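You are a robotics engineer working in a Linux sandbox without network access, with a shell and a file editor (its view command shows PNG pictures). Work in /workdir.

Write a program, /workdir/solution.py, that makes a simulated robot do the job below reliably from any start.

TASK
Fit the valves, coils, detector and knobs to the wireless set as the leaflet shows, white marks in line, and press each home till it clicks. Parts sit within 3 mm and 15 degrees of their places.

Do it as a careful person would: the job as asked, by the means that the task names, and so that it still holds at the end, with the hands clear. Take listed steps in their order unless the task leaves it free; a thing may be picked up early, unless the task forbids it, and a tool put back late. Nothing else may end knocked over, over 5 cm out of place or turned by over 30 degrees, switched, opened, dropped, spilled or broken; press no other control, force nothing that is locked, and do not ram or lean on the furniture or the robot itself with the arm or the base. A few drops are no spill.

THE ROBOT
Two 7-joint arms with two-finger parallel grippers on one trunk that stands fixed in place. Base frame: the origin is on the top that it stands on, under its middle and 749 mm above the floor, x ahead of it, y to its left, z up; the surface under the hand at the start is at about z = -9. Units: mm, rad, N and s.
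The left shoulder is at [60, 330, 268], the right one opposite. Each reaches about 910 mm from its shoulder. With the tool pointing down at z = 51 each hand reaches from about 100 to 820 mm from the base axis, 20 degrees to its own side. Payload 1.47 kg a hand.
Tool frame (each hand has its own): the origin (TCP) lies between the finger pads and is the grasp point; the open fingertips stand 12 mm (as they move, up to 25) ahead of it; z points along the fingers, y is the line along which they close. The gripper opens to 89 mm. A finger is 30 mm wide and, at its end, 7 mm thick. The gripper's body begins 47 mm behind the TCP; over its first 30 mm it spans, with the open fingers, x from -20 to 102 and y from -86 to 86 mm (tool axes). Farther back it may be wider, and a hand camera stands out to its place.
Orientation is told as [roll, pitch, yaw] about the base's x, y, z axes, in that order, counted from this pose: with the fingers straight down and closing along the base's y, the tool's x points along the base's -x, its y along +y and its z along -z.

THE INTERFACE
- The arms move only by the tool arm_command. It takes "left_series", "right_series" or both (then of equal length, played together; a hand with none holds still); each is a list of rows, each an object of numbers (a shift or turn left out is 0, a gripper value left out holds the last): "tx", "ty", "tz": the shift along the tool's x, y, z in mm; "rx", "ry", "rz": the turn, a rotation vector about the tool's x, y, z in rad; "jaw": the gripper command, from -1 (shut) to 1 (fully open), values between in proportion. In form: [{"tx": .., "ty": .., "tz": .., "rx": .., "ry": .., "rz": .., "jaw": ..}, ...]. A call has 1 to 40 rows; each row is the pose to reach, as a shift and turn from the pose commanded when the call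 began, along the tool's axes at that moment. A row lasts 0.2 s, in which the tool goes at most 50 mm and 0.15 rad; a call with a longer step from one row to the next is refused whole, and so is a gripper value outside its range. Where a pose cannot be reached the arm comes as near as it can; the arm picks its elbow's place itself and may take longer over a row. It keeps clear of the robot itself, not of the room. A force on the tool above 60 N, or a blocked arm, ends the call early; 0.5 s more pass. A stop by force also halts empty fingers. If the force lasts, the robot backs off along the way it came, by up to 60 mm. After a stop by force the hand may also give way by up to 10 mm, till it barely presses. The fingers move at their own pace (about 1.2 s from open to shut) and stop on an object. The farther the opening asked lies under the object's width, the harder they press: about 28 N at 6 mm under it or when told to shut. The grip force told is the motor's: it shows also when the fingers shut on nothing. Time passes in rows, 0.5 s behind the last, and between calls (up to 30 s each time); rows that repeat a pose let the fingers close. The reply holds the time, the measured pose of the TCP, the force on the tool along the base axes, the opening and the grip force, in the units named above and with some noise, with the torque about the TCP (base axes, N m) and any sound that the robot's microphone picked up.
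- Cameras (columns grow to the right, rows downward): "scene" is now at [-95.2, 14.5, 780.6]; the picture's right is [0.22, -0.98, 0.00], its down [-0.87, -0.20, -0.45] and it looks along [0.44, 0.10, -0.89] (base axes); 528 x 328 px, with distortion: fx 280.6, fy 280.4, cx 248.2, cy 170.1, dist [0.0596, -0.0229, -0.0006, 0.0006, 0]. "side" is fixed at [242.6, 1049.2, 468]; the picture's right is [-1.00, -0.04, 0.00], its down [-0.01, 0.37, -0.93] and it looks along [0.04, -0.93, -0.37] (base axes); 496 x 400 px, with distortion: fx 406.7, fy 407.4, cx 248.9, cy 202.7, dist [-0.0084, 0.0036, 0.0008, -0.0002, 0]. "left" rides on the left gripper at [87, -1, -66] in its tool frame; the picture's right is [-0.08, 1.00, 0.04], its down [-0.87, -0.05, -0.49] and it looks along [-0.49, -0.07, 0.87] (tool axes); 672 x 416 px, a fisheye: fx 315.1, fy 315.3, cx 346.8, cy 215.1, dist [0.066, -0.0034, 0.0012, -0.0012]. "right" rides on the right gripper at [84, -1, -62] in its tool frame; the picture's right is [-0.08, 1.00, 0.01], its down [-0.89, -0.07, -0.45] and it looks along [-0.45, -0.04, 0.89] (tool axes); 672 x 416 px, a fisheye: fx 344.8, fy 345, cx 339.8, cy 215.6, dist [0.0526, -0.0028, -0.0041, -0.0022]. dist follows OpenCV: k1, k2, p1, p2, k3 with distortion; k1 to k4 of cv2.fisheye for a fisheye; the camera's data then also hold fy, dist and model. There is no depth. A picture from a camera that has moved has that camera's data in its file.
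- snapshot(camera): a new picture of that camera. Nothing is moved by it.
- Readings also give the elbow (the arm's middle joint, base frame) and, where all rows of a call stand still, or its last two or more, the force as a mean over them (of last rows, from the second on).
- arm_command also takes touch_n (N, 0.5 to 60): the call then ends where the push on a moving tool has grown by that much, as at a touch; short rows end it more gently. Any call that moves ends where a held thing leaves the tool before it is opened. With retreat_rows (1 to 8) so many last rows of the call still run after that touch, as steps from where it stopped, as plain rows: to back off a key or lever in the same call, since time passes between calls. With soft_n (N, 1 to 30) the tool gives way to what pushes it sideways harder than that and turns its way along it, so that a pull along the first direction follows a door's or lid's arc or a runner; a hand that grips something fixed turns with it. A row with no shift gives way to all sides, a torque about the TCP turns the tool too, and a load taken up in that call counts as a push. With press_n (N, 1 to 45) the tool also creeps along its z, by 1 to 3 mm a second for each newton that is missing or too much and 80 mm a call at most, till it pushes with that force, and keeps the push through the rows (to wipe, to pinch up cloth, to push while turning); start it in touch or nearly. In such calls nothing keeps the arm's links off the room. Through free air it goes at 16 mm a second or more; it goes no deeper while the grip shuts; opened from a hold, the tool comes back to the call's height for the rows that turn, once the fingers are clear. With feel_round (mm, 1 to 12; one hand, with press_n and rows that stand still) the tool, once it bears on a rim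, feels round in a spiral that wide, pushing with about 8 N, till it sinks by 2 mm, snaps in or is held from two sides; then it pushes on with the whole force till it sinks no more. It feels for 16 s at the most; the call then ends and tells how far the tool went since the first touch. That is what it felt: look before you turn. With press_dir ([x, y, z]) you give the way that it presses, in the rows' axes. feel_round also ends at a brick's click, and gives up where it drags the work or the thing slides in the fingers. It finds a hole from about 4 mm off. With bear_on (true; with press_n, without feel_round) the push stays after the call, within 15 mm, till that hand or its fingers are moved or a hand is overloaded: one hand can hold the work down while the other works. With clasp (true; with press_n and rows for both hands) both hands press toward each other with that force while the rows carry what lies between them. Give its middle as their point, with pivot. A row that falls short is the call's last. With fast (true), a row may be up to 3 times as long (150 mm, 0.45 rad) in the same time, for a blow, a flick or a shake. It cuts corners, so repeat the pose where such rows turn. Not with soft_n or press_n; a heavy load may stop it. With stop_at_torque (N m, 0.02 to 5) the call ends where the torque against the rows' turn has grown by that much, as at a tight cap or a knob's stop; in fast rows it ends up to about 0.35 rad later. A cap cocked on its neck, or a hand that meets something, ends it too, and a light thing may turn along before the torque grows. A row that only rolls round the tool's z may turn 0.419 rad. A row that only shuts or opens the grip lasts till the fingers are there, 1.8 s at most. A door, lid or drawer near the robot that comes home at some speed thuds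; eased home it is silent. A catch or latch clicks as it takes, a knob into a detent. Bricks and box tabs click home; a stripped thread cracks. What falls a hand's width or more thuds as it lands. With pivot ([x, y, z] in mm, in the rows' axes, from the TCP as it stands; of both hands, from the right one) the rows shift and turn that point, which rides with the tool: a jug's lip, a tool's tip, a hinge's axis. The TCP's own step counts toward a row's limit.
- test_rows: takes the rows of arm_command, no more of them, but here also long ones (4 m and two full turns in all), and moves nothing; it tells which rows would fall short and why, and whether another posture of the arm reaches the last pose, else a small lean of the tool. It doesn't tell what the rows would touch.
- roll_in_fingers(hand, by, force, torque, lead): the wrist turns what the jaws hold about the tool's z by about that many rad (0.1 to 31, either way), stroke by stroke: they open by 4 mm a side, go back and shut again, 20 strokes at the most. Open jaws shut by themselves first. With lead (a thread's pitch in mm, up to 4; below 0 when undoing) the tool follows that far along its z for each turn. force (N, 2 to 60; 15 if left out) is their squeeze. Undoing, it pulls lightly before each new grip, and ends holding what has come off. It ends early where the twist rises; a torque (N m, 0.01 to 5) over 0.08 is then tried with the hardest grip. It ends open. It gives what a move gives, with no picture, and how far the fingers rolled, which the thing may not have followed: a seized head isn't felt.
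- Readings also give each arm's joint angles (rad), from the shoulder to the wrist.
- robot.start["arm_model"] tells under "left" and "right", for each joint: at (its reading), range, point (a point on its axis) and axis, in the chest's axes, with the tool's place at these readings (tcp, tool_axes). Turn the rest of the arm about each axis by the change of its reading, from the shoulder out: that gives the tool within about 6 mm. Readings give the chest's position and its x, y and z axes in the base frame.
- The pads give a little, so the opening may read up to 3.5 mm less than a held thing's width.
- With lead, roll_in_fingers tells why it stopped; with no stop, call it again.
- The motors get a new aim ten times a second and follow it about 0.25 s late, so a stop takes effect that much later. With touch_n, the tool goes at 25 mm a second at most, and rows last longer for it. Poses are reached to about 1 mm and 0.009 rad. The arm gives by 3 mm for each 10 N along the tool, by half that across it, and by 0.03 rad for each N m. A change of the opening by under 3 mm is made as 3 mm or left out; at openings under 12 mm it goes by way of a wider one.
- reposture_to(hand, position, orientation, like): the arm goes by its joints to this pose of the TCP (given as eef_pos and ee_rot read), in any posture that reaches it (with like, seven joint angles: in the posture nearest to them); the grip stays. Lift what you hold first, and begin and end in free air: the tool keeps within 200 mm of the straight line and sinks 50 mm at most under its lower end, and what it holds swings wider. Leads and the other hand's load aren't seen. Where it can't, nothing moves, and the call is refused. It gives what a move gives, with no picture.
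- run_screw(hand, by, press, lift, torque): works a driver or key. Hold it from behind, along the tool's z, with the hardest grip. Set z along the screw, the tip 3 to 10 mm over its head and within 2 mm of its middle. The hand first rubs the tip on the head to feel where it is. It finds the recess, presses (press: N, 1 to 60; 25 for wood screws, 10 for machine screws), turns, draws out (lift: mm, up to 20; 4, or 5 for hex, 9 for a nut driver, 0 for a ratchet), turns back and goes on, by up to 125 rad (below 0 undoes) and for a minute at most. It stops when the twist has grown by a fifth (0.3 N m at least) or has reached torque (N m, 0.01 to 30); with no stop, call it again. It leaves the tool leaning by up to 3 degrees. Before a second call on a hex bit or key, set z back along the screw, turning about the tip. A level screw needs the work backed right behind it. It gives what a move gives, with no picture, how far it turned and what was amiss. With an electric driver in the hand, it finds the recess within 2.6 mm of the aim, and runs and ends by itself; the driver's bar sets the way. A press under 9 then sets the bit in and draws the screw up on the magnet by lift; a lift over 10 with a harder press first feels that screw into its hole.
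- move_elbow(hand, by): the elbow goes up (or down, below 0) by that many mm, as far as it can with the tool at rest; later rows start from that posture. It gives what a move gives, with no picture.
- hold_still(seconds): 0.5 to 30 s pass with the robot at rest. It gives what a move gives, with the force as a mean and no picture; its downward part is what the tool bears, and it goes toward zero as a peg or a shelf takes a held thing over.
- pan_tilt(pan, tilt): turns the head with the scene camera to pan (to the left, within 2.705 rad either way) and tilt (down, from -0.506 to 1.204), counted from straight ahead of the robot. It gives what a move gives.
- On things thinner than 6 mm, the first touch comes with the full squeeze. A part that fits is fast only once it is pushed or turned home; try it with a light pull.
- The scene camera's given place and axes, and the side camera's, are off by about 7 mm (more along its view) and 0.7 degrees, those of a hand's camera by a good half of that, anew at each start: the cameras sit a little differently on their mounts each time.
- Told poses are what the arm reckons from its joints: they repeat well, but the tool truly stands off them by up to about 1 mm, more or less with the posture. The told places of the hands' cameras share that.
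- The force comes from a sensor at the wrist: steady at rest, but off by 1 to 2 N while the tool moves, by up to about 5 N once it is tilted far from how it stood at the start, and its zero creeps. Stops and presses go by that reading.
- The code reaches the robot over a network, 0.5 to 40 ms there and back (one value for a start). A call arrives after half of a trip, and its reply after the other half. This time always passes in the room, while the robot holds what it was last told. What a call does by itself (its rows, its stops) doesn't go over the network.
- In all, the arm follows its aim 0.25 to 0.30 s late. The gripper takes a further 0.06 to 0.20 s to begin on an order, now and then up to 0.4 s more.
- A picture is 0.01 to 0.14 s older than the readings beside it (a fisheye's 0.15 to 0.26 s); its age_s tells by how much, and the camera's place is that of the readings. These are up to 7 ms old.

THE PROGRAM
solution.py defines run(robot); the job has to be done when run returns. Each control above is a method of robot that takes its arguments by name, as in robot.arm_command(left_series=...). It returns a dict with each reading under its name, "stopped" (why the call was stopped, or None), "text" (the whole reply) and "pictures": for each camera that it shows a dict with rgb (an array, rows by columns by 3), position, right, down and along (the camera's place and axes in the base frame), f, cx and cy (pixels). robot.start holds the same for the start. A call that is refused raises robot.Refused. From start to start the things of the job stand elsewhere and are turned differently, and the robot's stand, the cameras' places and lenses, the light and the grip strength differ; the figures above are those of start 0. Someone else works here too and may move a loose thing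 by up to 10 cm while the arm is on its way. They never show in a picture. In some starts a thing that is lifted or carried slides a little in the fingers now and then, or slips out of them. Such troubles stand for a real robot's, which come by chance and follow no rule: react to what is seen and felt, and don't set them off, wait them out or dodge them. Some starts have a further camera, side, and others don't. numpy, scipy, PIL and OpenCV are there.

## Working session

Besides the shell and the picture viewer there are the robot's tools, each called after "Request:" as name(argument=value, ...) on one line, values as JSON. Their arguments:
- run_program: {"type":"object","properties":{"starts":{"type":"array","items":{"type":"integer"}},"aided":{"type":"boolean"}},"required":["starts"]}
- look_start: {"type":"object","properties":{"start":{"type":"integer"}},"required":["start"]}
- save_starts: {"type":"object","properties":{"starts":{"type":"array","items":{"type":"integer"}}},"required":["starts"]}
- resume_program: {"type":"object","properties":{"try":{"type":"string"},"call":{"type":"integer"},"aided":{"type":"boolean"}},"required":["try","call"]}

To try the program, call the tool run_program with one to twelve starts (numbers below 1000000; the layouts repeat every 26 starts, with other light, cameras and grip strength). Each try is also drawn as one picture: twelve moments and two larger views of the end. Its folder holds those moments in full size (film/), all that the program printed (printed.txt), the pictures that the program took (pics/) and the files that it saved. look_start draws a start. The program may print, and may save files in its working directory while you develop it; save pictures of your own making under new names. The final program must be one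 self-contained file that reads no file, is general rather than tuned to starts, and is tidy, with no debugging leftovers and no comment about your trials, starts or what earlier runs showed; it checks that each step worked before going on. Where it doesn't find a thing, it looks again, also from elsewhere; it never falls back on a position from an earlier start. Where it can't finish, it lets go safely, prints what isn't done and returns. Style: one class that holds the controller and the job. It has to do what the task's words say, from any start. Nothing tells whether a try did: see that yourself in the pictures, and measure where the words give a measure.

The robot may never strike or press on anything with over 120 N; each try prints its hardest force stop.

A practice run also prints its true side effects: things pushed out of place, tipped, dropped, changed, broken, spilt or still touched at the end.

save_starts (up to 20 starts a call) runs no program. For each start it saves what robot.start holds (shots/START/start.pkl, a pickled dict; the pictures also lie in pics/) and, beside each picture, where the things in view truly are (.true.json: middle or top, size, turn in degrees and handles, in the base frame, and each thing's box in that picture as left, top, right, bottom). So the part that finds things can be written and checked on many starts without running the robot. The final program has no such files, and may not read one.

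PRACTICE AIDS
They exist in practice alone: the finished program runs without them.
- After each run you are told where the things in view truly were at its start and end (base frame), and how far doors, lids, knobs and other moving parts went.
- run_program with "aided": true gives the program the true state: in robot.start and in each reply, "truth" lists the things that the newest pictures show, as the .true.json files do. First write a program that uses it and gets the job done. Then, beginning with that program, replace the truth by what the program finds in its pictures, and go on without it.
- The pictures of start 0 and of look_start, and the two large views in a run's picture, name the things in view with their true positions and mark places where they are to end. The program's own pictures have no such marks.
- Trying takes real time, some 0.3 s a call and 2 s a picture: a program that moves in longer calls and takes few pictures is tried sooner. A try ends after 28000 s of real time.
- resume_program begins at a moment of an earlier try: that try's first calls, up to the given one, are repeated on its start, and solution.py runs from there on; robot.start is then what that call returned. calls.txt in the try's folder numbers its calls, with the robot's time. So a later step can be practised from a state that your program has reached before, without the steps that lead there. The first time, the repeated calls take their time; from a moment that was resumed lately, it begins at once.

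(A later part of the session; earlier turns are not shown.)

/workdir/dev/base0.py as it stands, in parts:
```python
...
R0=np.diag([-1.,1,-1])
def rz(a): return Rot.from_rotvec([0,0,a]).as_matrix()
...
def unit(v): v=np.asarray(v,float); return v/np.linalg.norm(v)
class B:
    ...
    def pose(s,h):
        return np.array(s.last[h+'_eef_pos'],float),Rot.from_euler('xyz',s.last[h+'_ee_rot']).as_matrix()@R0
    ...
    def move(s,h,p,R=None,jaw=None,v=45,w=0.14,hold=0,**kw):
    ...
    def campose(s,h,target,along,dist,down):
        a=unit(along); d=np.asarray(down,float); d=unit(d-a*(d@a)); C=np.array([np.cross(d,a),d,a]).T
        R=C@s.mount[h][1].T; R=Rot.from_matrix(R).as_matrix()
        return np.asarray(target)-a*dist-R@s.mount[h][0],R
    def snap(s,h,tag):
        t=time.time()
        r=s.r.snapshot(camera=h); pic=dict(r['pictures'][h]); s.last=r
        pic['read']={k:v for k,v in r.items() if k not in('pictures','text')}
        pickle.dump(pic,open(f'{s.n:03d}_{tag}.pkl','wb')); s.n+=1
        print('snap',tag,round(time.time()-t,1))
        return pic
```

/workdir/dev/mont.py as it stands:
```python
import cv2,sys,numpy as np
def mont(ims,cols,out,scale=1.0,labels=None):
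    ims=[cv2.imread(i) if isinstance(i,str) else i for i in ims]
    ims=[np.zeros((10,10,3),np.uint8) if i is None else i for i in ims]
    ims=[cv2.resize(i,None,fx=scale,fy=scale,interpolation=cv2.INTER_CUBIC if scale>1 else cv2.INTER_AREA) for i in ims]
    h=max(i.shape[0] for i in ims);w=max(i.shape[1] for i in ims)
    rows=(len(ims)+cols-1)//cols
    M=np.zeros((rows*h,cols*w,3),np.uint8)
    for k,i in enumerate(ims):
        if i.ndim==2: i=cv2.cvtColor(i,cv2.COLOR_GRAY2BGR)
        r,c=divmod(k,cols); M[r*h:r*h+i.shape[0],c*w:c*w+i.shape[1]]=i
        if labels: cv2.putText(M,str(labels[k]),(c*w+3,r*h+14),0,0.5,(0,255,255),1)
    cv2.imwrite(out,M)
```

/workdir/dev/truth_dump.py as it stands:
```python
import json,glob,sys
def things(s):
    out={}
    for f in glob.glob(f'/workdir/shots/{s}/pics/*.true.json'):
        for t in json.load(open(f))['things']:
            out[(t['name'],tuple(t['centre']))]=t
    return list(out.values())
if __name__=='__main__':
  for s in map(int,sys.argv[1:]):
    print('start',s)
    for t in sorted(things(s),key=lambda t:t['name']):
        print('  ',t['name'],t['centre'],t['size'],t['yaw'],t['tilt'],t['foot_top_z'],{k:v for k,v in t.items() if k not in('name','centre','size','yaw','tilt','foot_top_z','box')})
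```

View /workdir/v/a.png

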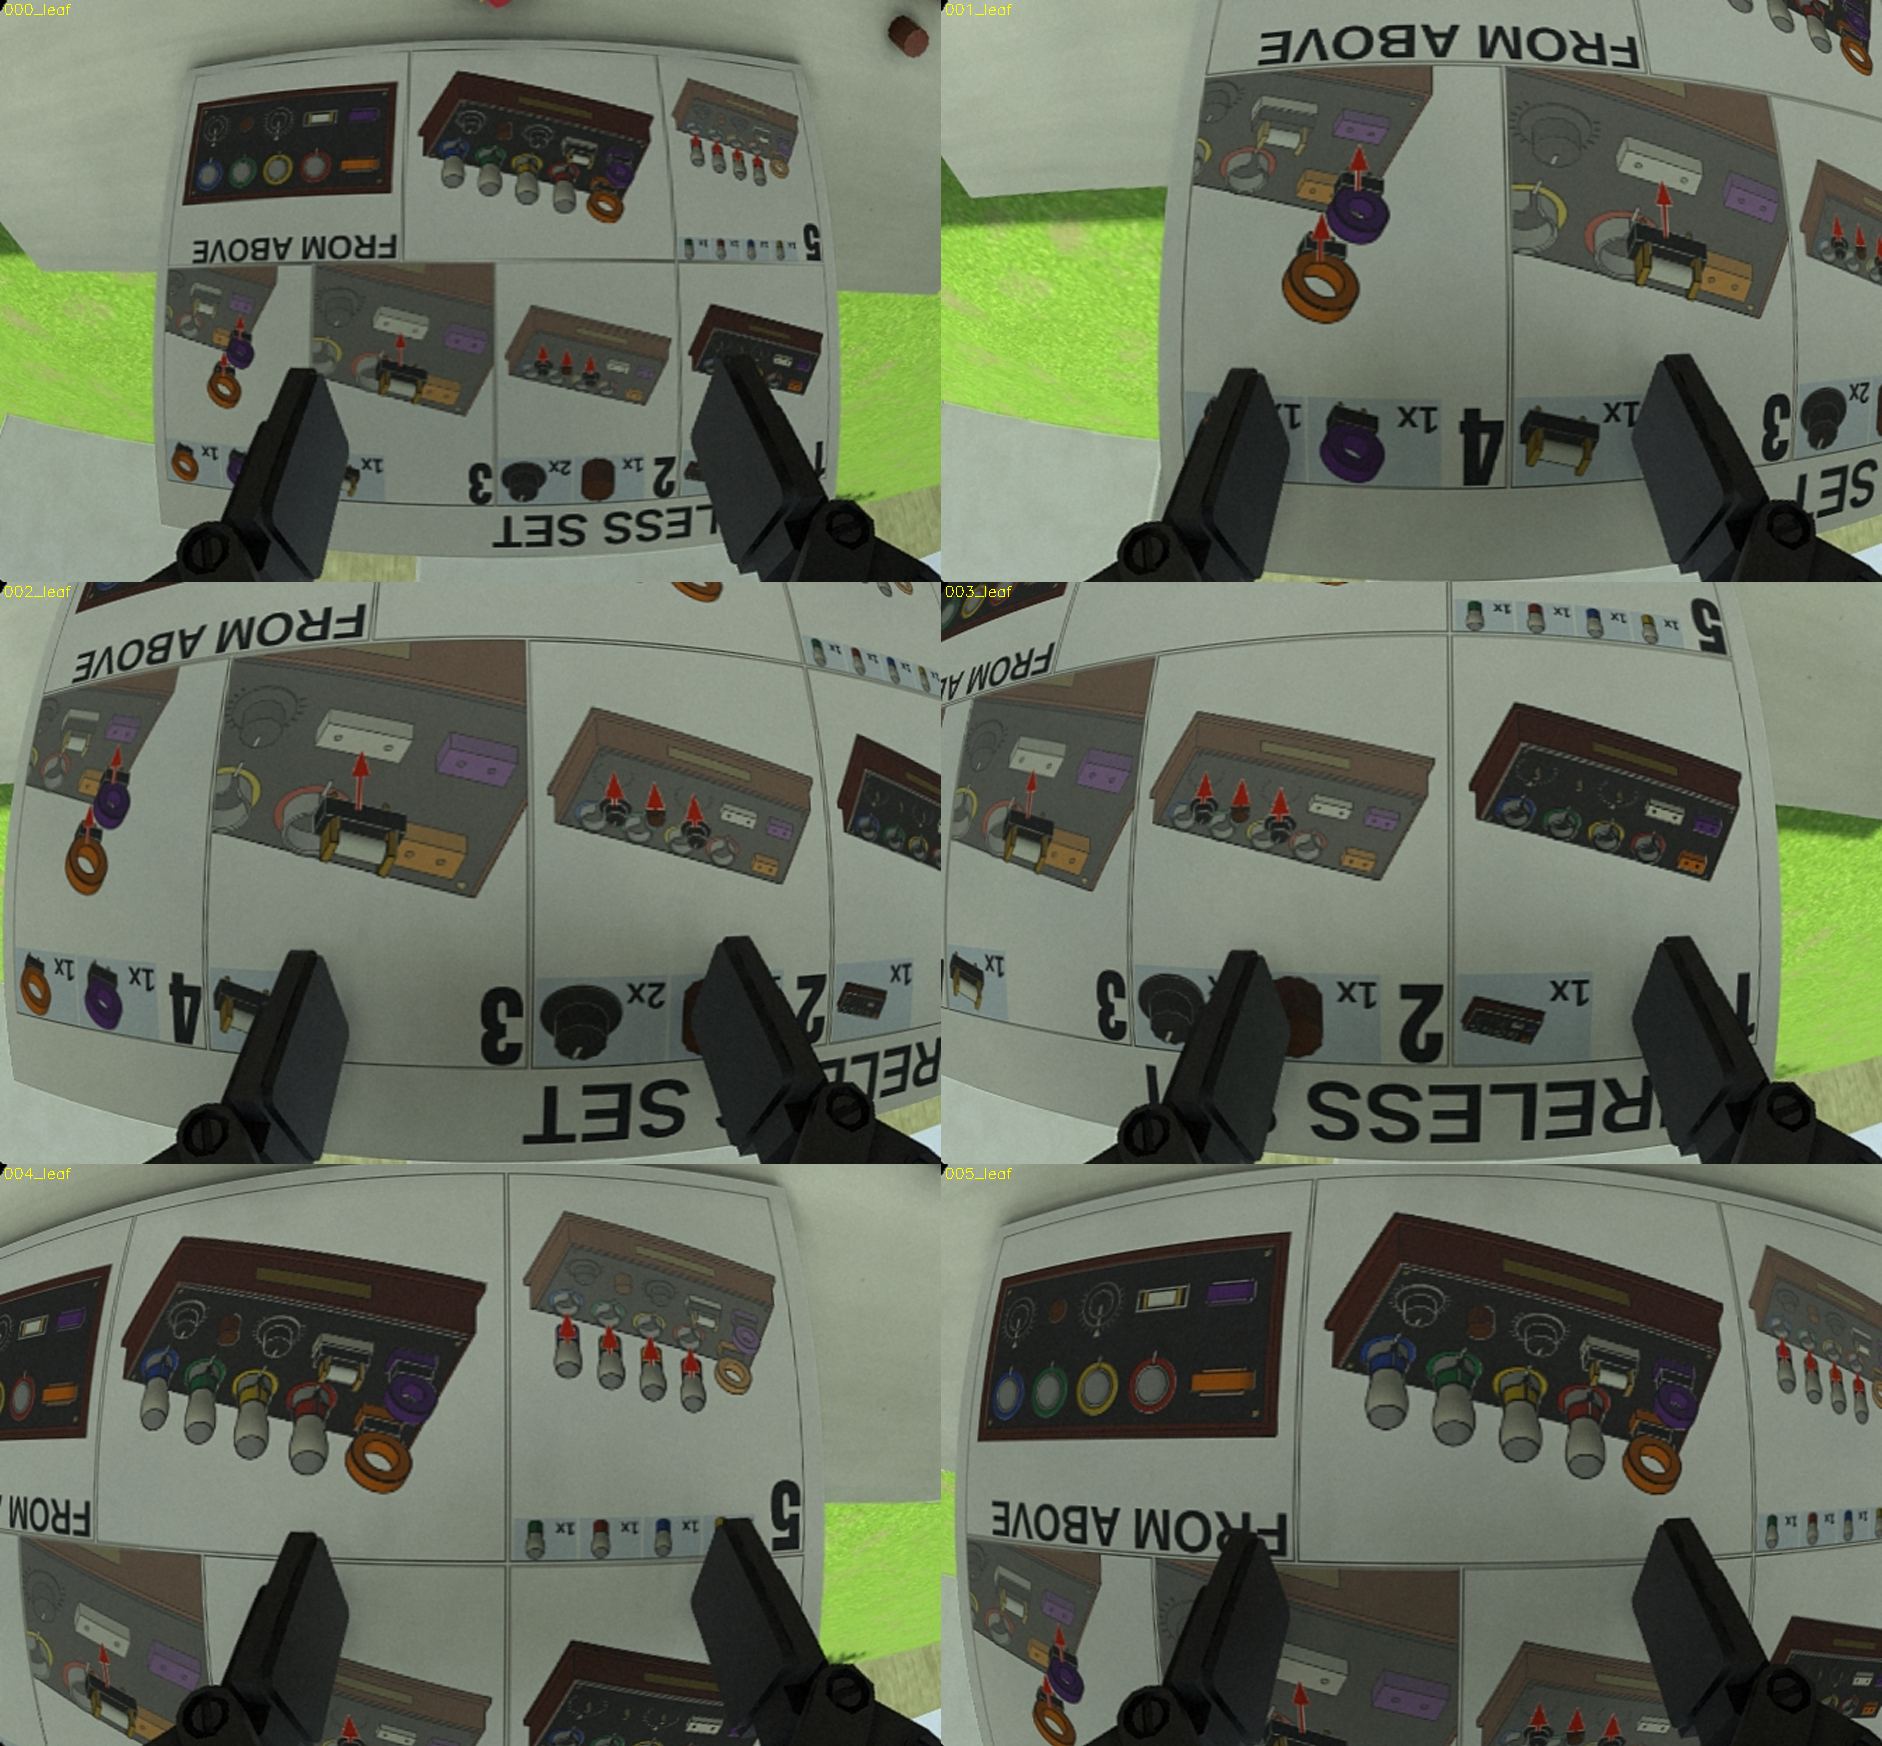

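View /workdir/v/b.png

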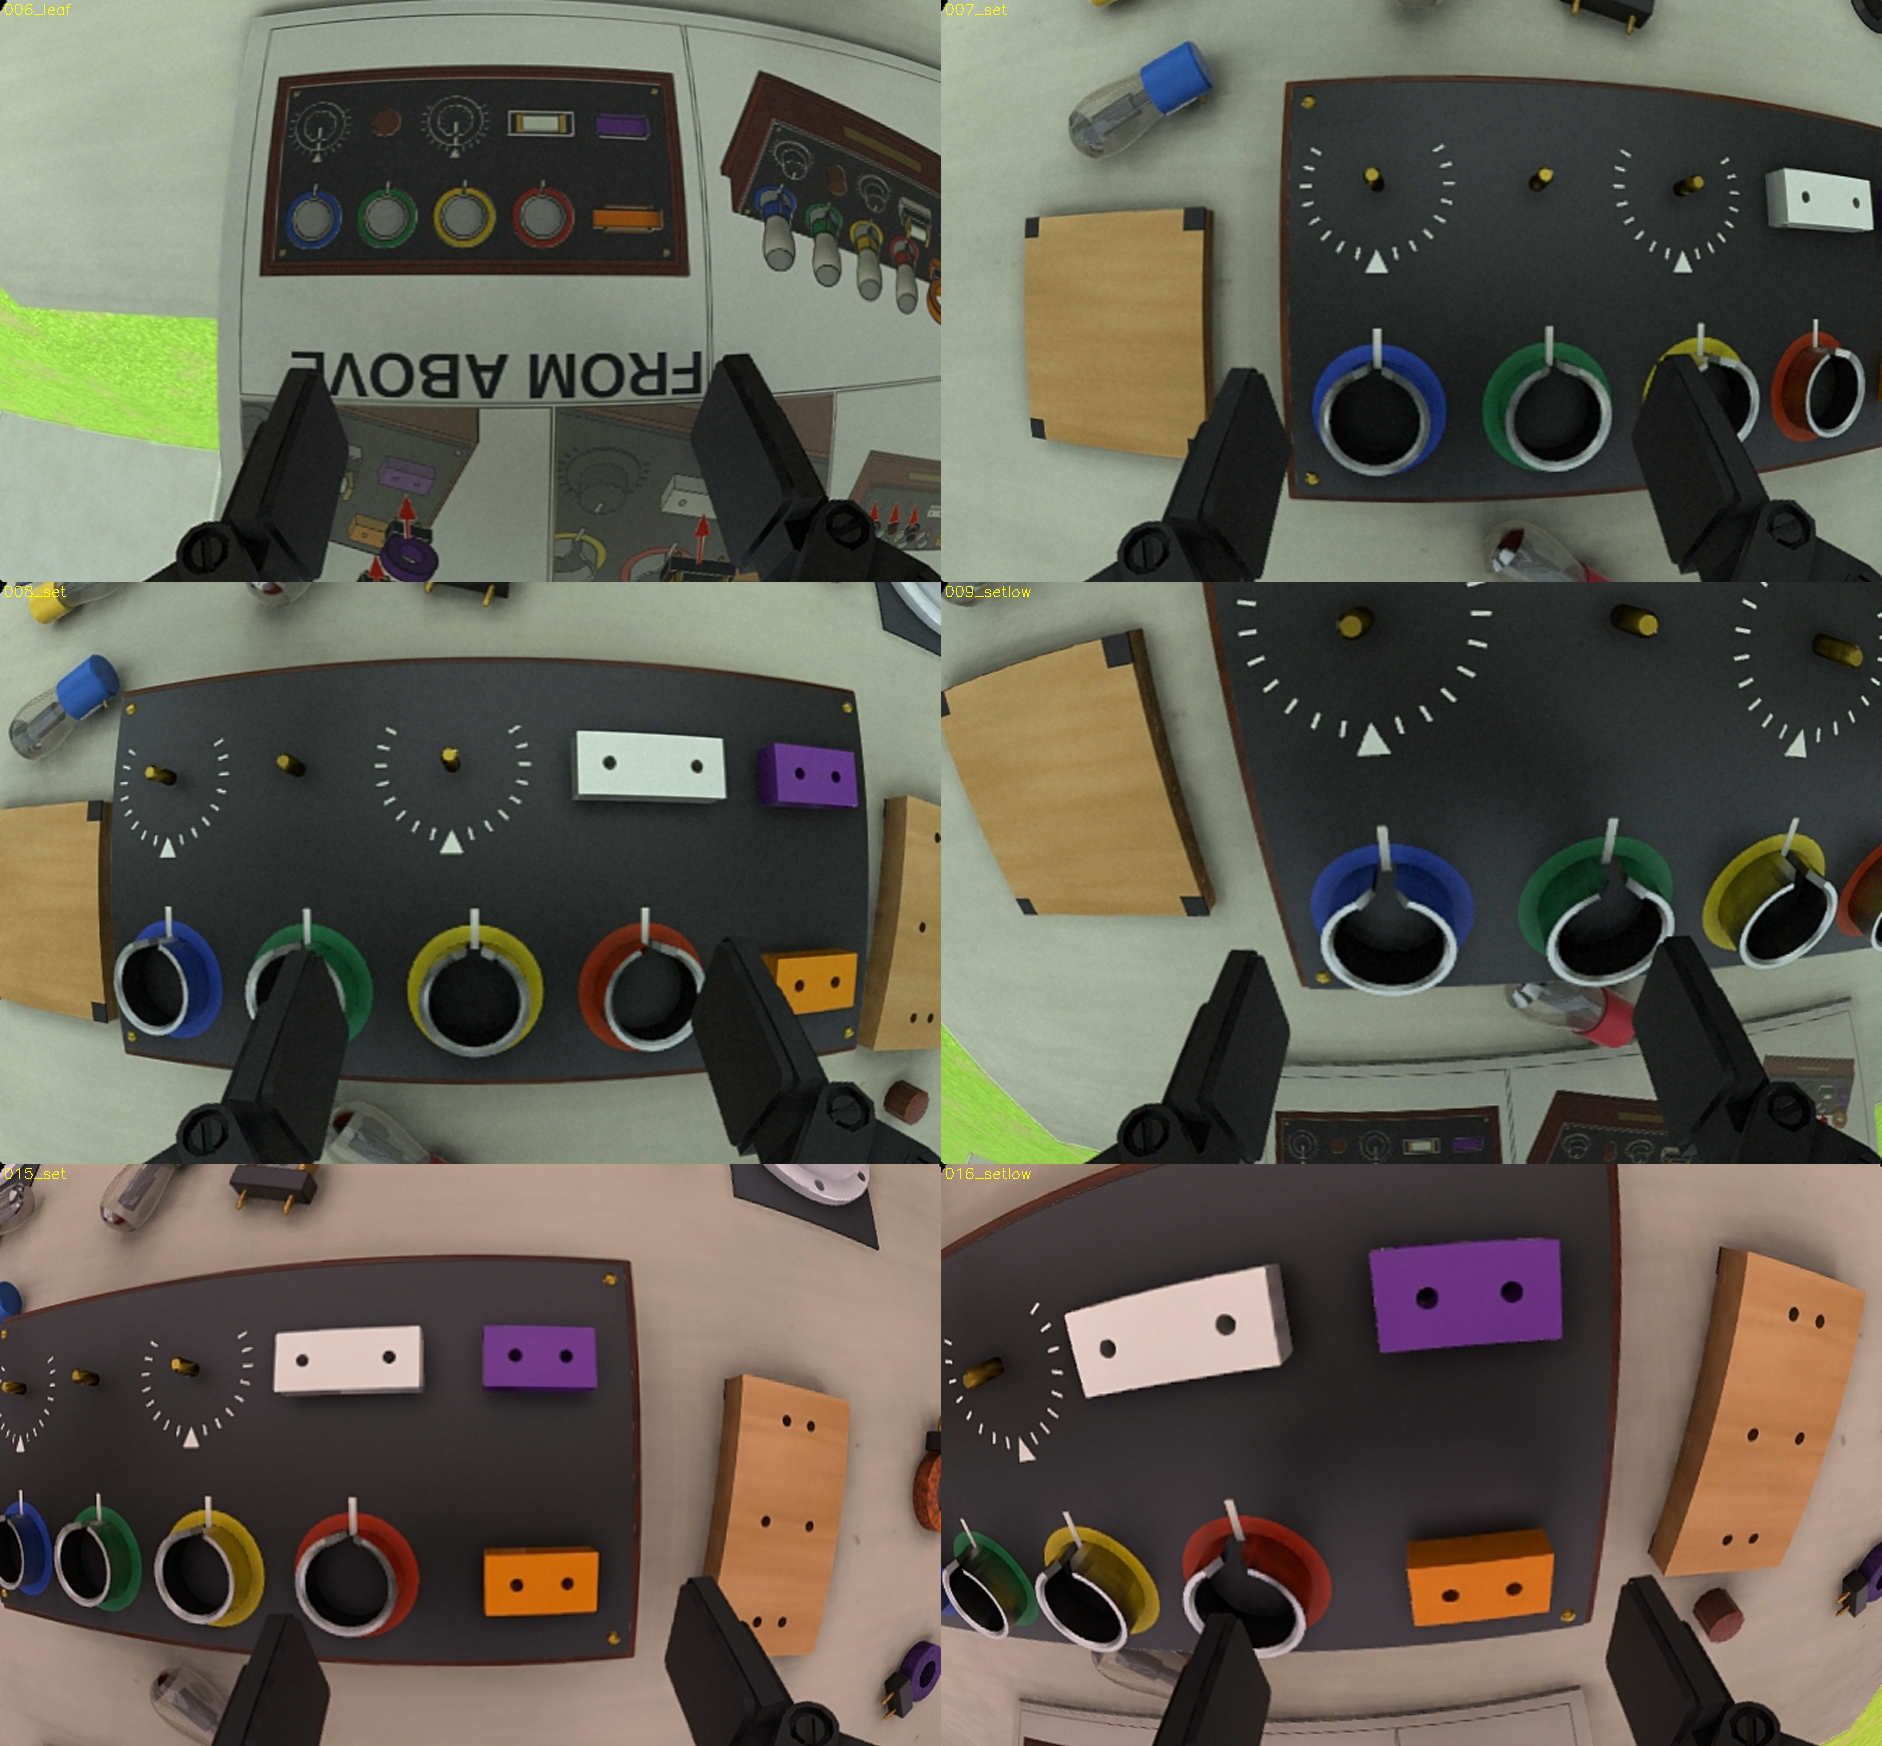

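```bash
cd /workdir/runs/004_start15; python3 - <<'E'
import sys,pickle,glob
sys.path.insert(0,'/workdir/dev')
from mont import mont
fs=sorted(glob.glob('01[0-4]*.pkl')+glob.glob('01[89]*.pkl')+glob.glob('02[0-4]*.pkl'))
mont([pickle.load(open(f,'rb'))['rgb'][110:350,200:480,::-1].copy() for f in fs],4,'/workdir/v/a.png',1.7,fs)
im=pickle.load(open('010_setlow.pkl','rb'))['rgb'][...,::-1]
im2=pickle.load(open('009_setlow.pkl','rb'))['rgb'][...,::-1]
im3=pickle.load(open('008_set.pkl','rb'))['rgb'][...,::-1]
import numpy as np
g=lambda i:(255*(i/255.)**0.6).astype(np.uint8)
mont([g(im2[0:60,265:325]),g(im2[0:60,465:525]),g(im3[100:160,290:350])],3,'/workdir/v/b.png',7)
E
```

```text
(no output)
```

View /workdir/v/a.png

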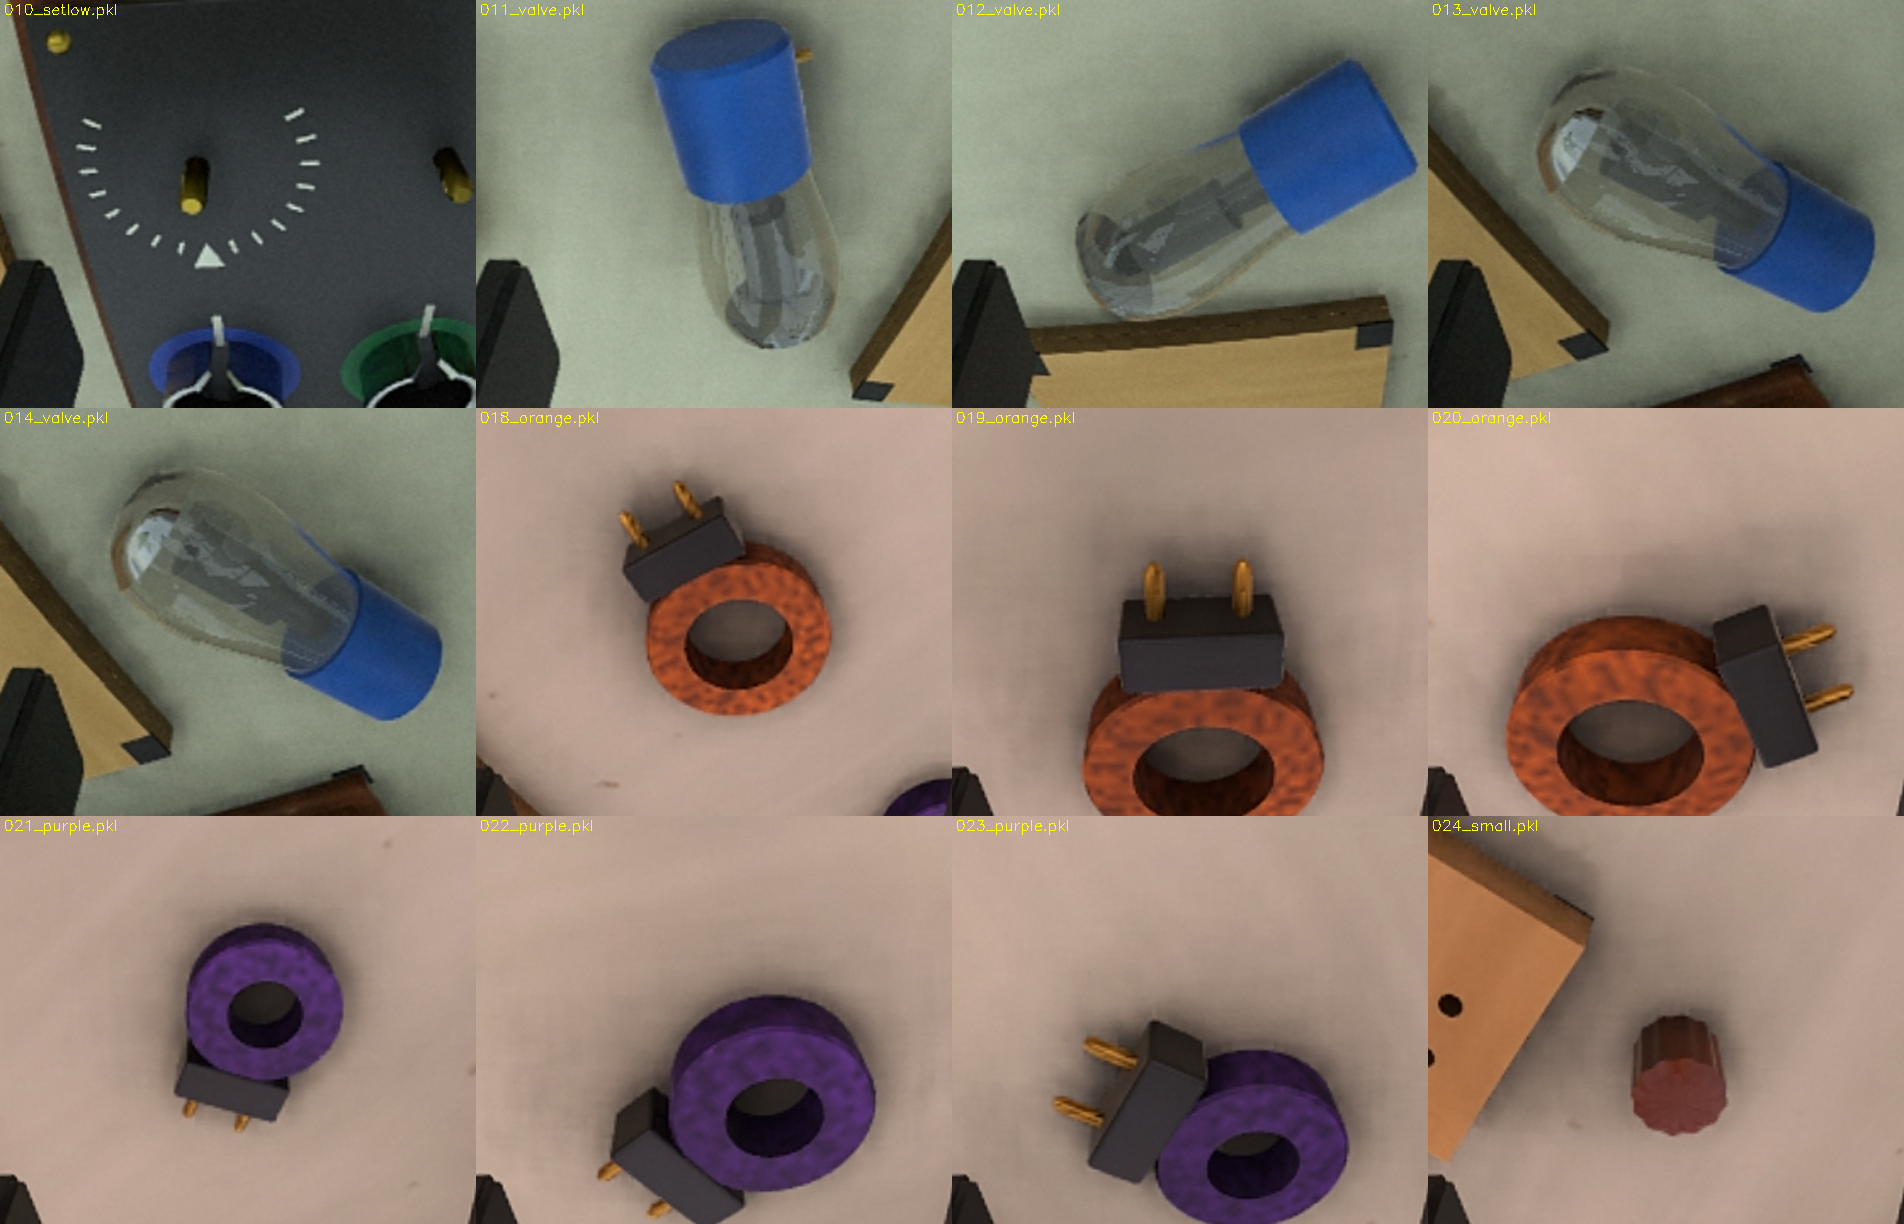

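View /workdir/v/b.png

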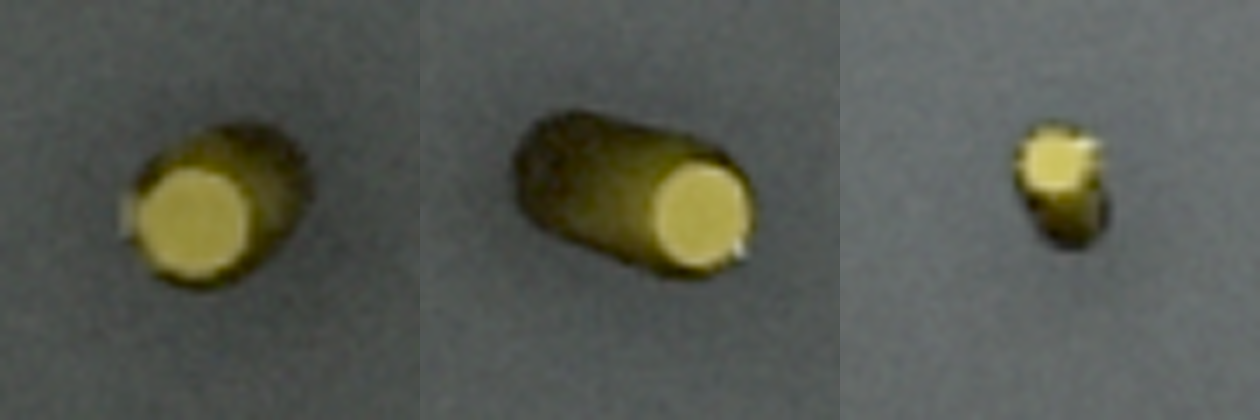

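```bash
cd /workdir; cat > dev/kin0.py <<'E'
import numpy as np
from scipy.spatial.transform import Rotation as Rot
class Kin:
    def __init__(s,start,h):
        m=start['arm_model'][h]; c=np.array(start['chest position'])
        s.at=np.array(m['at']); s.rng=np.array(m['range']); s.pt=np.array(m['point'])+c
        s.ax=np.array(m['axis']); s.ax/=np.linalg.norm(s.ax,axis=1)[:,None]
        s.tcp=np.array(m['tcp'])+c; s.R=Rot.from_matrix(np.array(m['tool_axes']).T).as_matrix()
        s.K=np.array([np.cross(np.eye(3),a) for a in s.ax]); s.K2=s.K@s.K
    def fk(s,q):
        q=np.atleast_2d(q); d=q-s.at; n=len(q)
        R=np.broadcast_to(np.eye(3),(n,3,3)); p=np.broadcast_to(s.pt[0],(n,3)); P=[];A=[]
        nxt=np.r_[s.pt[1:],[s.tcp]]
        for j in range(7):
            P.append(p);A.append(R@s.ax[j])
            R=R@(np.eye(3)+np.sin(d[:,j])[:,None,None]*s.K[j]+(1-np.cos(d[:,j]))[:,None,None]*s.K2[j])
            p=p+R@(nxt[j]-s.pt[j])
        return p,R@s.R,np.stack(P,1),np.stack(A,1)
    def jac(s,q):
        p,R,P,A=s.fk(q)
        return p,R,np.concatenate([np.cross(A,p[:,None]-P)/300,A],2).transpose(0,2,1)
    def ik(s,p,R,q,n=40,rest=None,k=0.3):
        q=np.atleast_2d(q).astype(float).copy()
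        for i in range(n):
            pp,RR,J=s.jac(q)
            e=np.c_[(p-pp)/300,Rot.from_matrix(R@RR.transpose(0,2,1)).as_rotvec()]
            e*=np.minimum(1,0.5/(np.linalg.norm(e,axis=1)+1e-9))[:,None]
            z=(rest-q)*k if rest is not None and i<n-5 else 0*q
            e=e-(J@z[...,None])[...,0]
            q=q+z+(J.transpose(0,2,1)@np.linalg.solve(J@J.transpose(0,2,1)+1e-3*np.eye(6),e[...,None]))[...,0]
            q=np.clip(q,s.rng[:,0],s.rng[:,1])
        return q,np.linalg.norm(e,axis=1)
E
cat dev/base0.py dev/kin0.py - > solution.py <<'E'
def run(robot):
    b=B(robot); K={h:Kin(robot.start,h) for h in('left','right')}; log=[]
    np.set_printoptions(precision=3,suppress=True,linewidth=200)
    T={}
    for t in robot.start['truth']: T.setdefault(t['name'],[]).append(t)
    q=lambda h:np.array(b.last[h+'_joint angles'])
    def mv(h,p,R=None,**kw):
        q0=q(h); c0=b.cmd[h]; t0=b.last['time_s']; b.move(h,p,R,**kw); log.append(('mv',h,q0,c0,(p,R),q(h),b.pose(h),b.last['time_s']-t0,kw)); pickle.dump(log,open('log.pk','wb'))
    def rep(h,p,R,j3=0):
        sg=1 if h=='right' else -1; p=np.array(p,float)
        d=p-R[:,2]*200-K[h].pt[0]; az=np.arctan2(d[1],d[0])*sg
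        rest=np.array([[az,0.2,j3,1.8,0,1.2,j7] for j7 in(-2,0,2)])
        qq,e=K[h].ik(p,R,rest,rest=rest); i=np.argmin(e*100+np.abs(qq[:,4])+abs(qq[:,2]-j3)); t=time.time(); t0=b.last['time_s']; q0=q(h)
        try:
            b.last=robot.reposture_to(hand=h,position=p.tolist(),orientation=Rot.from_matrix(R@R0).as_euler('xyz').tolist(),like=qq[i].tolist())
        except robot.Refused as ex:
            print('REFUSED',h,p,qq[i],e[i],ex,time.time()-t); return False
        b.cmd[h]=(p,R)
        print('rep',h,p,'err',b.pose(h)[0]-p,'like',qq[i],e[i].round(4),'got',q(h),'dq',abs(q(h)-q0).max().round(2),'dt',round(b.last['time_s']-t0,1),'real',round(time.time()-t,1),b.last['stopped'],'fk',K[h].fk(q(h))[0][0]-b.pose(h)[0])
        return True
    rep('left',[343,400,335],R0)
    rep('right',[400,-200,335],R0)
    mv('right',[400,-200,335],R0,hold=10)
    mv('right',[400,-200,235],R0)
    mv('right',[400,-200,335],R0,v=5)
    rng=np.random.default_rng(0)
    for i in range(14):
        R=Rot.from_rotvec(np.r_[rng.normal(0,.5,2),0]).as_matrix()@rz(rng.uniform(-2.5,0))@R0
        p=np.array([rng.uniform(280,450),rng.uniform(-450,-100),rng.uniform(200,350)])
        if i%4==3: rep('right',p,R)
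        else: mv('right',p,R)
    S=T['wireless set'][0]; c=np.array(S['centre']); c[2]=60; Rs=rz(np.radians(S['yaw']))
    for h,sg in(('right',1),('left',-1)):
        rep(h,[330,-100*sg,300],R0)
        for du,az,tilt,dist,yaw in[(0,0,0,260,0),(60,0,.3,200,-.8),(-60,1.5,.3,200,-1.5),(-90,0,0,170,-1.6),(90,0,0,170,-1.6),(0,3,.25,230,-2.3),(0,3.1,0,230,-3.1),(-60,-1.5,.2,200,-4),(60,-1.5,.3,200,-4.5)]:
            al=[np.sin(tilt)*np.cos(az),sg*np.sin(tilt)*np.sin(az),-np.cos(tilt)]
            dn=np.array([np.cos(yaw),sg*np.sin(yaw),0])
            al=unit(np.array(al)+0.3*dn)
            if rep(h,*b.campose(h,c+Rs[:,0]*du*sg,al,dist,dn)):
                b.last=robot.hold_still(seconds=0.5); b.snap(h,'set'+h)
        rep(h,[250,-100*sg,250],rz(-1.57*sg)@R0)
        for n,k,yaws in ([('crystal detector',0,(-1.6,-2.6,-3.6,-4.4)),('green valve',0,(-1.6,-2.6,-3.6,-4.4))] if sg>0 else [('tuning knob',1,(1.57,2.5,3.14))]):
            V=np.array(T[n][k]['centre'])
            for yaw in yaws:
                mv(h,V+[0,0,110],rz(yaw)@R0); mv(h,V+[0,0,55],rz(yaw)@R0,hold=2); b.snap(h,n.split()[0])
            mv(h,V+[30,0,200])
        rep(h,[300,-400*sg,300],R0)
E
```

```text
(no output)
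```

Request:
run_program(starts=[15], aided=true)

```text
start 15: the program crashed; ended at 60 s after 23 calls; force stops 0; side effects: none; picture: runs/005_start15/film.png
truly, at the start (base frame, mm): wireless set middle [331.0, 19.0, 40.0], turned -84.0 degrees; green valve middle [161.0, -102.0, 15.0], turned 77.0 degrees; red valve middle [486.0, -12.0, 15.0], turned -23.0 degrees; blue valve middle [261.0, -255.0, 15.0], turned 42.0 degrees; yellow valve middle [167.0, -276.0, 15.0], turned -156.0 degrees; orange coil middle [296.0, 455.0, 7.0], turned 86.0 degrees; purple coil middle [450.0, 463.0, 7.0], turned -145.0 degrees; crystal detector middle [171.0, -10.0, 8.0], turned -100.0 degrees; tuning knob middle [70.0, 70.0, 11.0], turned 122.0 degrees; small knob middle [452.0, 308.0, 11.0], turned 143.0 degrees; tuning knob middle [96.0, 218.0, 11.0], turned 151.0 degrees; leaflet middle [646.0, 35.0, 138.0], turned -81.0 degrees; coil block middle [337.0, 292.0, 9.0], turned -92.0 degrees; valve block middle [385.0, -262.0, 5.0], turned 95.0 degrees
truly, at the end (base frame, mm): wireless set middle [331.0, 19.0, 40.0], turned -84.0 degrees; green valve middle [161.0, -102.0, 15.0], turned 77.0 degrees; red valve middle [486.0, -12.0, 15.0], turned -23.0 degrees; blue valve middle [261.0, -255.0, 15.0], turned 42.0 degrees; yellow valve middle [167.0, -276.0, 15.0], turned -156.0 degrees; orange coil middle [296.0, 455.0, 7.0], turned 86.0 degrees; purple coil middle [450.0, 463.0, 7.0], turned -145.0 degrees; crystal detector middle [171.0, -10.0, 8.0], turned -100.0 degrees; tuning knob middle [70.0, 70.0, 11.0], turned 122.0 degrees; small knob middle [452.0, 308.0, 11.0], turned 143.0 degrees; tuning knob middle [96.0, 218.0,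 11.0], turned 151.0 degrees; coil block middle [337.0, 292.0, 9.0], turned -92.0 degrees; leaflet middle [646.0, 35.0, 138.0], turned -81.0 degrees; valve block middle [385.0, -262.0, 5.0], turned 95.0 degrees
3.478] err [0.053 0.095 0.722] like [-0.416  0.115  0.003  1.794  0.449  1.873 -2.042] 0.0 got [-0.312  0.113 -0.106  1.792  0.456  1.878 -2.053] dq 0.74 dt 1.7 real 1.2 None fk [0.206 0.224 0.521]
move right [ 320.7 -143.2  208.8] err [-1.   0.5  0.3] 0.0044 stop None F [-0.3, -0.8, 0.7] w 88.8 t 43.5 real 1.2 pics [] q [-0.087, -0.035, 0.101, 2.396, 0.826, 1.623, -2.941]
move right [ 415.4 -369.3  207.8] err [ 0.2 -0.  -0.6] 0.0048 stop None F [-1.6, -0.2, 0.8] w 88.8 t 46.8 real 1.9 pics [] q [-0.394, -0.127, 0.618, 2.286, -0.518, 1.356, -1.34]
move right [ 378.7 -345.5  300.8] err [ 0.2  0.1 -0.5] 0.0050 stop None F [0.1, 0.5, 0.5] w 88.8 t 49.4 real 1.7 pics [] q [-0.283, -1.114, 0.319, 2.841, 0.152, 0.787, -0.986]
rep right [ 297.934 -229.812  339.073] err [0.366 0.012 0.327] like [-0.096 -0.257 -0.109  2.191  0.618  2.024 -1.713] 0.0 got [-0.106 -0.258 -0.099  2.19   0.618  2.025 -1.716] dq 1.24 dt 2.1 real 1.5 None fk [-0.473  0.106 -0.082]
move right [ 352.3 -232.9  349.3] err [ 0.1 -0.5 -0.6] 0.0022 stop None F [0.7, 0.1, 0.5] w 88.8 t 53.8 real 1.5 pics [] q [-0.112, -0.916, 0.049, 2.564, 0.59, 1.25, -2.087]
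move right [ 364.6 -264.7  317.9] err [0.  0.  0.4] 0.0060 stop None F [-1.7, -0.5, -0.5] w 88.8 t 56.1 real 1.7 pics [] q [0.023, -0.11, 0.3, 1.897, -0.138, 1.897, -2.238]
rep right [ 330. -100.  300.] err [ 0.  -0.5 -0.1] like [ 0.774 -0.423 -0.057  2.244 -0.024  1.32  -2.413] 0.0 got [ 0.77  -0.424 -0.052  2.244 -0.024  1.321 -2.416] dq 0.75 dt 1.6 real 1.1 None fk [-0.212  0.356  0.484]
rep right [321.089  25.752 216.125] err [-0.389  0.148 -0.125] like [ 0.799  0.087  0.019  1.958  0.239  1.328 -2.451] 0.0 got [ 0.838  0.089 -0.019  1.955  0.243  1.332 -2.452] dq 0.51 dt 1.3 real 0.9 None fk [-0.539  0.419  0.149]
snap setright 1.0
Traceback (most recent call last):
  File "solution.py", line 118, in run
    if rep(h,*b.campose(h,c+Rs[:,0]*du*sg,al,dist,dn)):
       ~~~^^^^^^^^^^^^^^^^^^^^^^^^^^^^^^^^^^^^^^^^^^^^
  File "solution.py", line 92, in rep
    qq,e=K[h].ik(p,R,rest,rest=rest); i=np.argmin(e*100+np.abs(qq[:,4])+abs(qq[:,2]-j3)); t=time.time(); t0=b.last['time_s']; q0=q(h)
                                                                                                            ~~~~~~^^^^^^^^^^
KeyError: 'time_s'
```

Request:
save_starts(starts=[26,27,34,42,49,1015])

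```text
shots/26: start.pkl, pics/000_scene.true.json, pics/000_right.true.json, pics/000_left.true.json, pics/000_side.true.json
shots/27: start.pkl, pics/000_scene.true.json, pics/000_right.true.json, pics/000_left.true.json, pics/000_side.true.json
shots/34: start.pkl, pics/000_scene.true.json, pics/000_right.true.json, pics/000_left.true.json, pics/000_side.true.json
shots/42: start.pkl, 
shots/49: start.pkl, 
shots/1015: start.pkl, pics/000_scene.true.json, pics/000_right.true.json, pics/000_left.true.json, pics/000_side.true.json
```

```bash
cd /workdir; sed -i 's/pic=dict(r\[.pictures.\]\[h\]); s.last=r/pic=dict(r["pictures"][h]); r=s.last/' dev/base0.py solution.py; grep -n "pic=dict" solution.py; sed 's/stop None//; s/pics \[\]//; s/F \[[^]]*\]//' runs/005_start15/printed.txt | head -13 | cut -c1-260; python3 - <<'E'
import sys; sys.path.insert(0,'dev')
from truth_dump import things
for s in (0,26,8,34,1,27,1015):
    T=things(s)
    print(s, ' | '.join(f"{t['name'][:2]+t['name'].split()[-1][0]} {int(t['centre'][0])},{int(t['centre'][1])},{int(t['centre'][2])} y{int(t['yaw'])} t{t['tilt']}" for t in sorted(T,key=lambda t:t['name'])[:5]), [t['size'] for t in T if t['name'][0]=='w'])
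E
cp runs/005_start15/log.pk dev/log5.pk; sed -i 's/for i in range(14):/for i in range(0):/' solution.py
```

```text
43:        r=s.r.snapshot(camera=h); pic=dict(r["pictures"][h]); r=s.last
rep left [343. 400. 335.] err [-0.1 -0.3  0.4] like [-0.433 -0.645  0.132  2.296  0.08   1.487  2.808] 0.0 got [-0.435 -0.648  0.134  2.295  0.08   1.489  2.806] dq 5.09 dt 6.5 real 4.1 None fk [-0.339  0.309  0.486]
rep right [ 400. -200.  335.] err [ 0.1 -0.7  0.6] like [ 0.481 -0.39  -0.094  2.117 -0.036  1.414 -2.741] 0.0 got [ 0.483 -0.394 -0.098  2.119 -0.035  1.412 -2.744] dq 0.47 dt 1.2 real 1.1 None fk [-0.157 -0.19  -0.113]
move right [ 400 -200  335] err [ 0.2  0.  -0.3] 0.0028   w 88.8 t 10.4 real 1.6  q [0.483, -0.389, -0.098, 2.117, -0.035, 1.414, -2.742]
move right [ 400 -200  235] err [-0.3  0.4  0.3] 0.0028   w 88.8 t 11.6 real 0.8  q [0.485, -0.363, -0.108, 2.379, -0.04, 1.124, -2.74]
move right [ 400 -200  335] err [-0.3 -0.4 -0.4] 0.0020   w 88.8 t 16.1 real 2.9  q [0.492, -0.393, -0.103, 2.119, -0.038, 1.414, -2.74]
move right [ 282.8 -165.4  336.9] err [ 0.1  0.4 -0.4] 0.0028   w 88.8 t 20.2 real 2.6  q [0.038, -0.85, 0.365, 2.377, 0.312, 1.497, -0.459]
move right [ 439.  -164.5  200.4] err [ 0.6  0.2 -0.6] 0.0037   w 88.8 t 22.9 real 2.1  q [0.243, 0.161, -0.201, 2.04, 0.677, 1.499, -2.215]
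move right [ 309.9 -147.9  281.2] err [0.2 0.6 0.3] 0.0055   w 88.8 t 26.3 real 2.1  q [0.801, 0.145, 0.318, 1.977, -0.604, 2.066, -1.307]
rep right [ 301.128 -215.281  297.078] err [-0.128 -0.119  0.122] like [ 0.313 -0.345 -0.122  2.197  0.261  1.761 -0.517] 0.0 got [ 0.314 -0.346 -0.124  2.197  0.262  1.761 -0.518] dq 0.87 dt 1.6 real 1.2 None fk [0.047 0.111 0.208]
move right [ 446.7 -210.1  297.6] err [ 0.6  0.3 -0.2] 0.0026   w 88.8 t 32.3 real 2.7  q [0.754, -0.337, -0.609, 2.185, 0.281, 1.216, -3.06]
move right [ 402.7 -266.1  246.5] err [ 0.   0.4 -0. ] 0.0033   w 88.8 t 36.2 real 2.4  q [-0.065, -0.396, 0.496, 2.388, -0.34, 1.223, -0.452]
move right [ 340.8 -250.   248.3] err [ 0.2  0.4 -0.4] 0.0014   w 88.8 t 39.7 real 2.0  q [0.421, -0.571, 0.084, 2.513, -0.283, 1.306, -2.398]
rep right [ 431.347 -370.495  293.478] err [0.053 0.095 0.722] like [-0.416  0.115  0.003  1.794  0.449  1.873 -2.042] 0.0 got [-0.312  0.113 -0.106  1.792  0.456  1.878 -2.053] dq 0.74 dt 1.7 real 1.2 None fk [0.206 0.224 0.521]
0 blv 145,-61,8 y-43 t87 | cob 387,308,1 y-105 t0 | crd 611,448,0 y75 t90 | grv 152,80,8 y49 t87 | lel 607,17,114 y-102 t0 [[355.0, 182.0, 84.0]]
26 blv 146,-64,8 y-45 t87 | crd 611,448,0 y75 t90 | grv 151,80,8 y48 t87 | lel 607,16,114 y-102 t0 | orc 398,389,0 y-49 t91 [[355.0, 182.0, 84.0]]
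8 blv 261,-116,46 y-108 t0 | crd 332,570,5 y-91 t90 | grv 269,-207,13 y-104 t87 | lel 581,170,131 y-93 t0 | orc 185,607,4 y101 t91 [[369.0, 190.0, 87.0]]
34 blv 261,-116,46 y-108 t0 | crd 332,570,5 y-91 t90 | grv 269,-205,13 y-107 t87 | lel 581,170,131 y-93 t0 | orc 187,607,4 y101 t91 [[369.0, 190.0, 87.0]]
1 blv 278,-243,20 y150 t101 | cob 266,354,6 y-77 t0 | crd 254,486,5 y84 t90 | grv 551,-210,13 y117 t87 | lel 575,143,127 y-85 t0 [[357.0, 184.0, 85.0]]
27 blv 276,-244,19 y165 t101 | cob 266,354,6 y-77 t0 | crd 254,486,5 y84 t90 | grv 552,-211,13 y117 t87 | lel 575,143,127 y-85 t0 [[357.0, 184.0, 85.0]]
1015 blv 277,-244,19 y167 t101 | cob 266,354,6 y-77 t0 | crd 254,486,5 y84 t90 | grv 551,-212,13 y117 t87 | lel 575,143,127 y-85 t0 [[357.0, 184.0, 85.0]]
```

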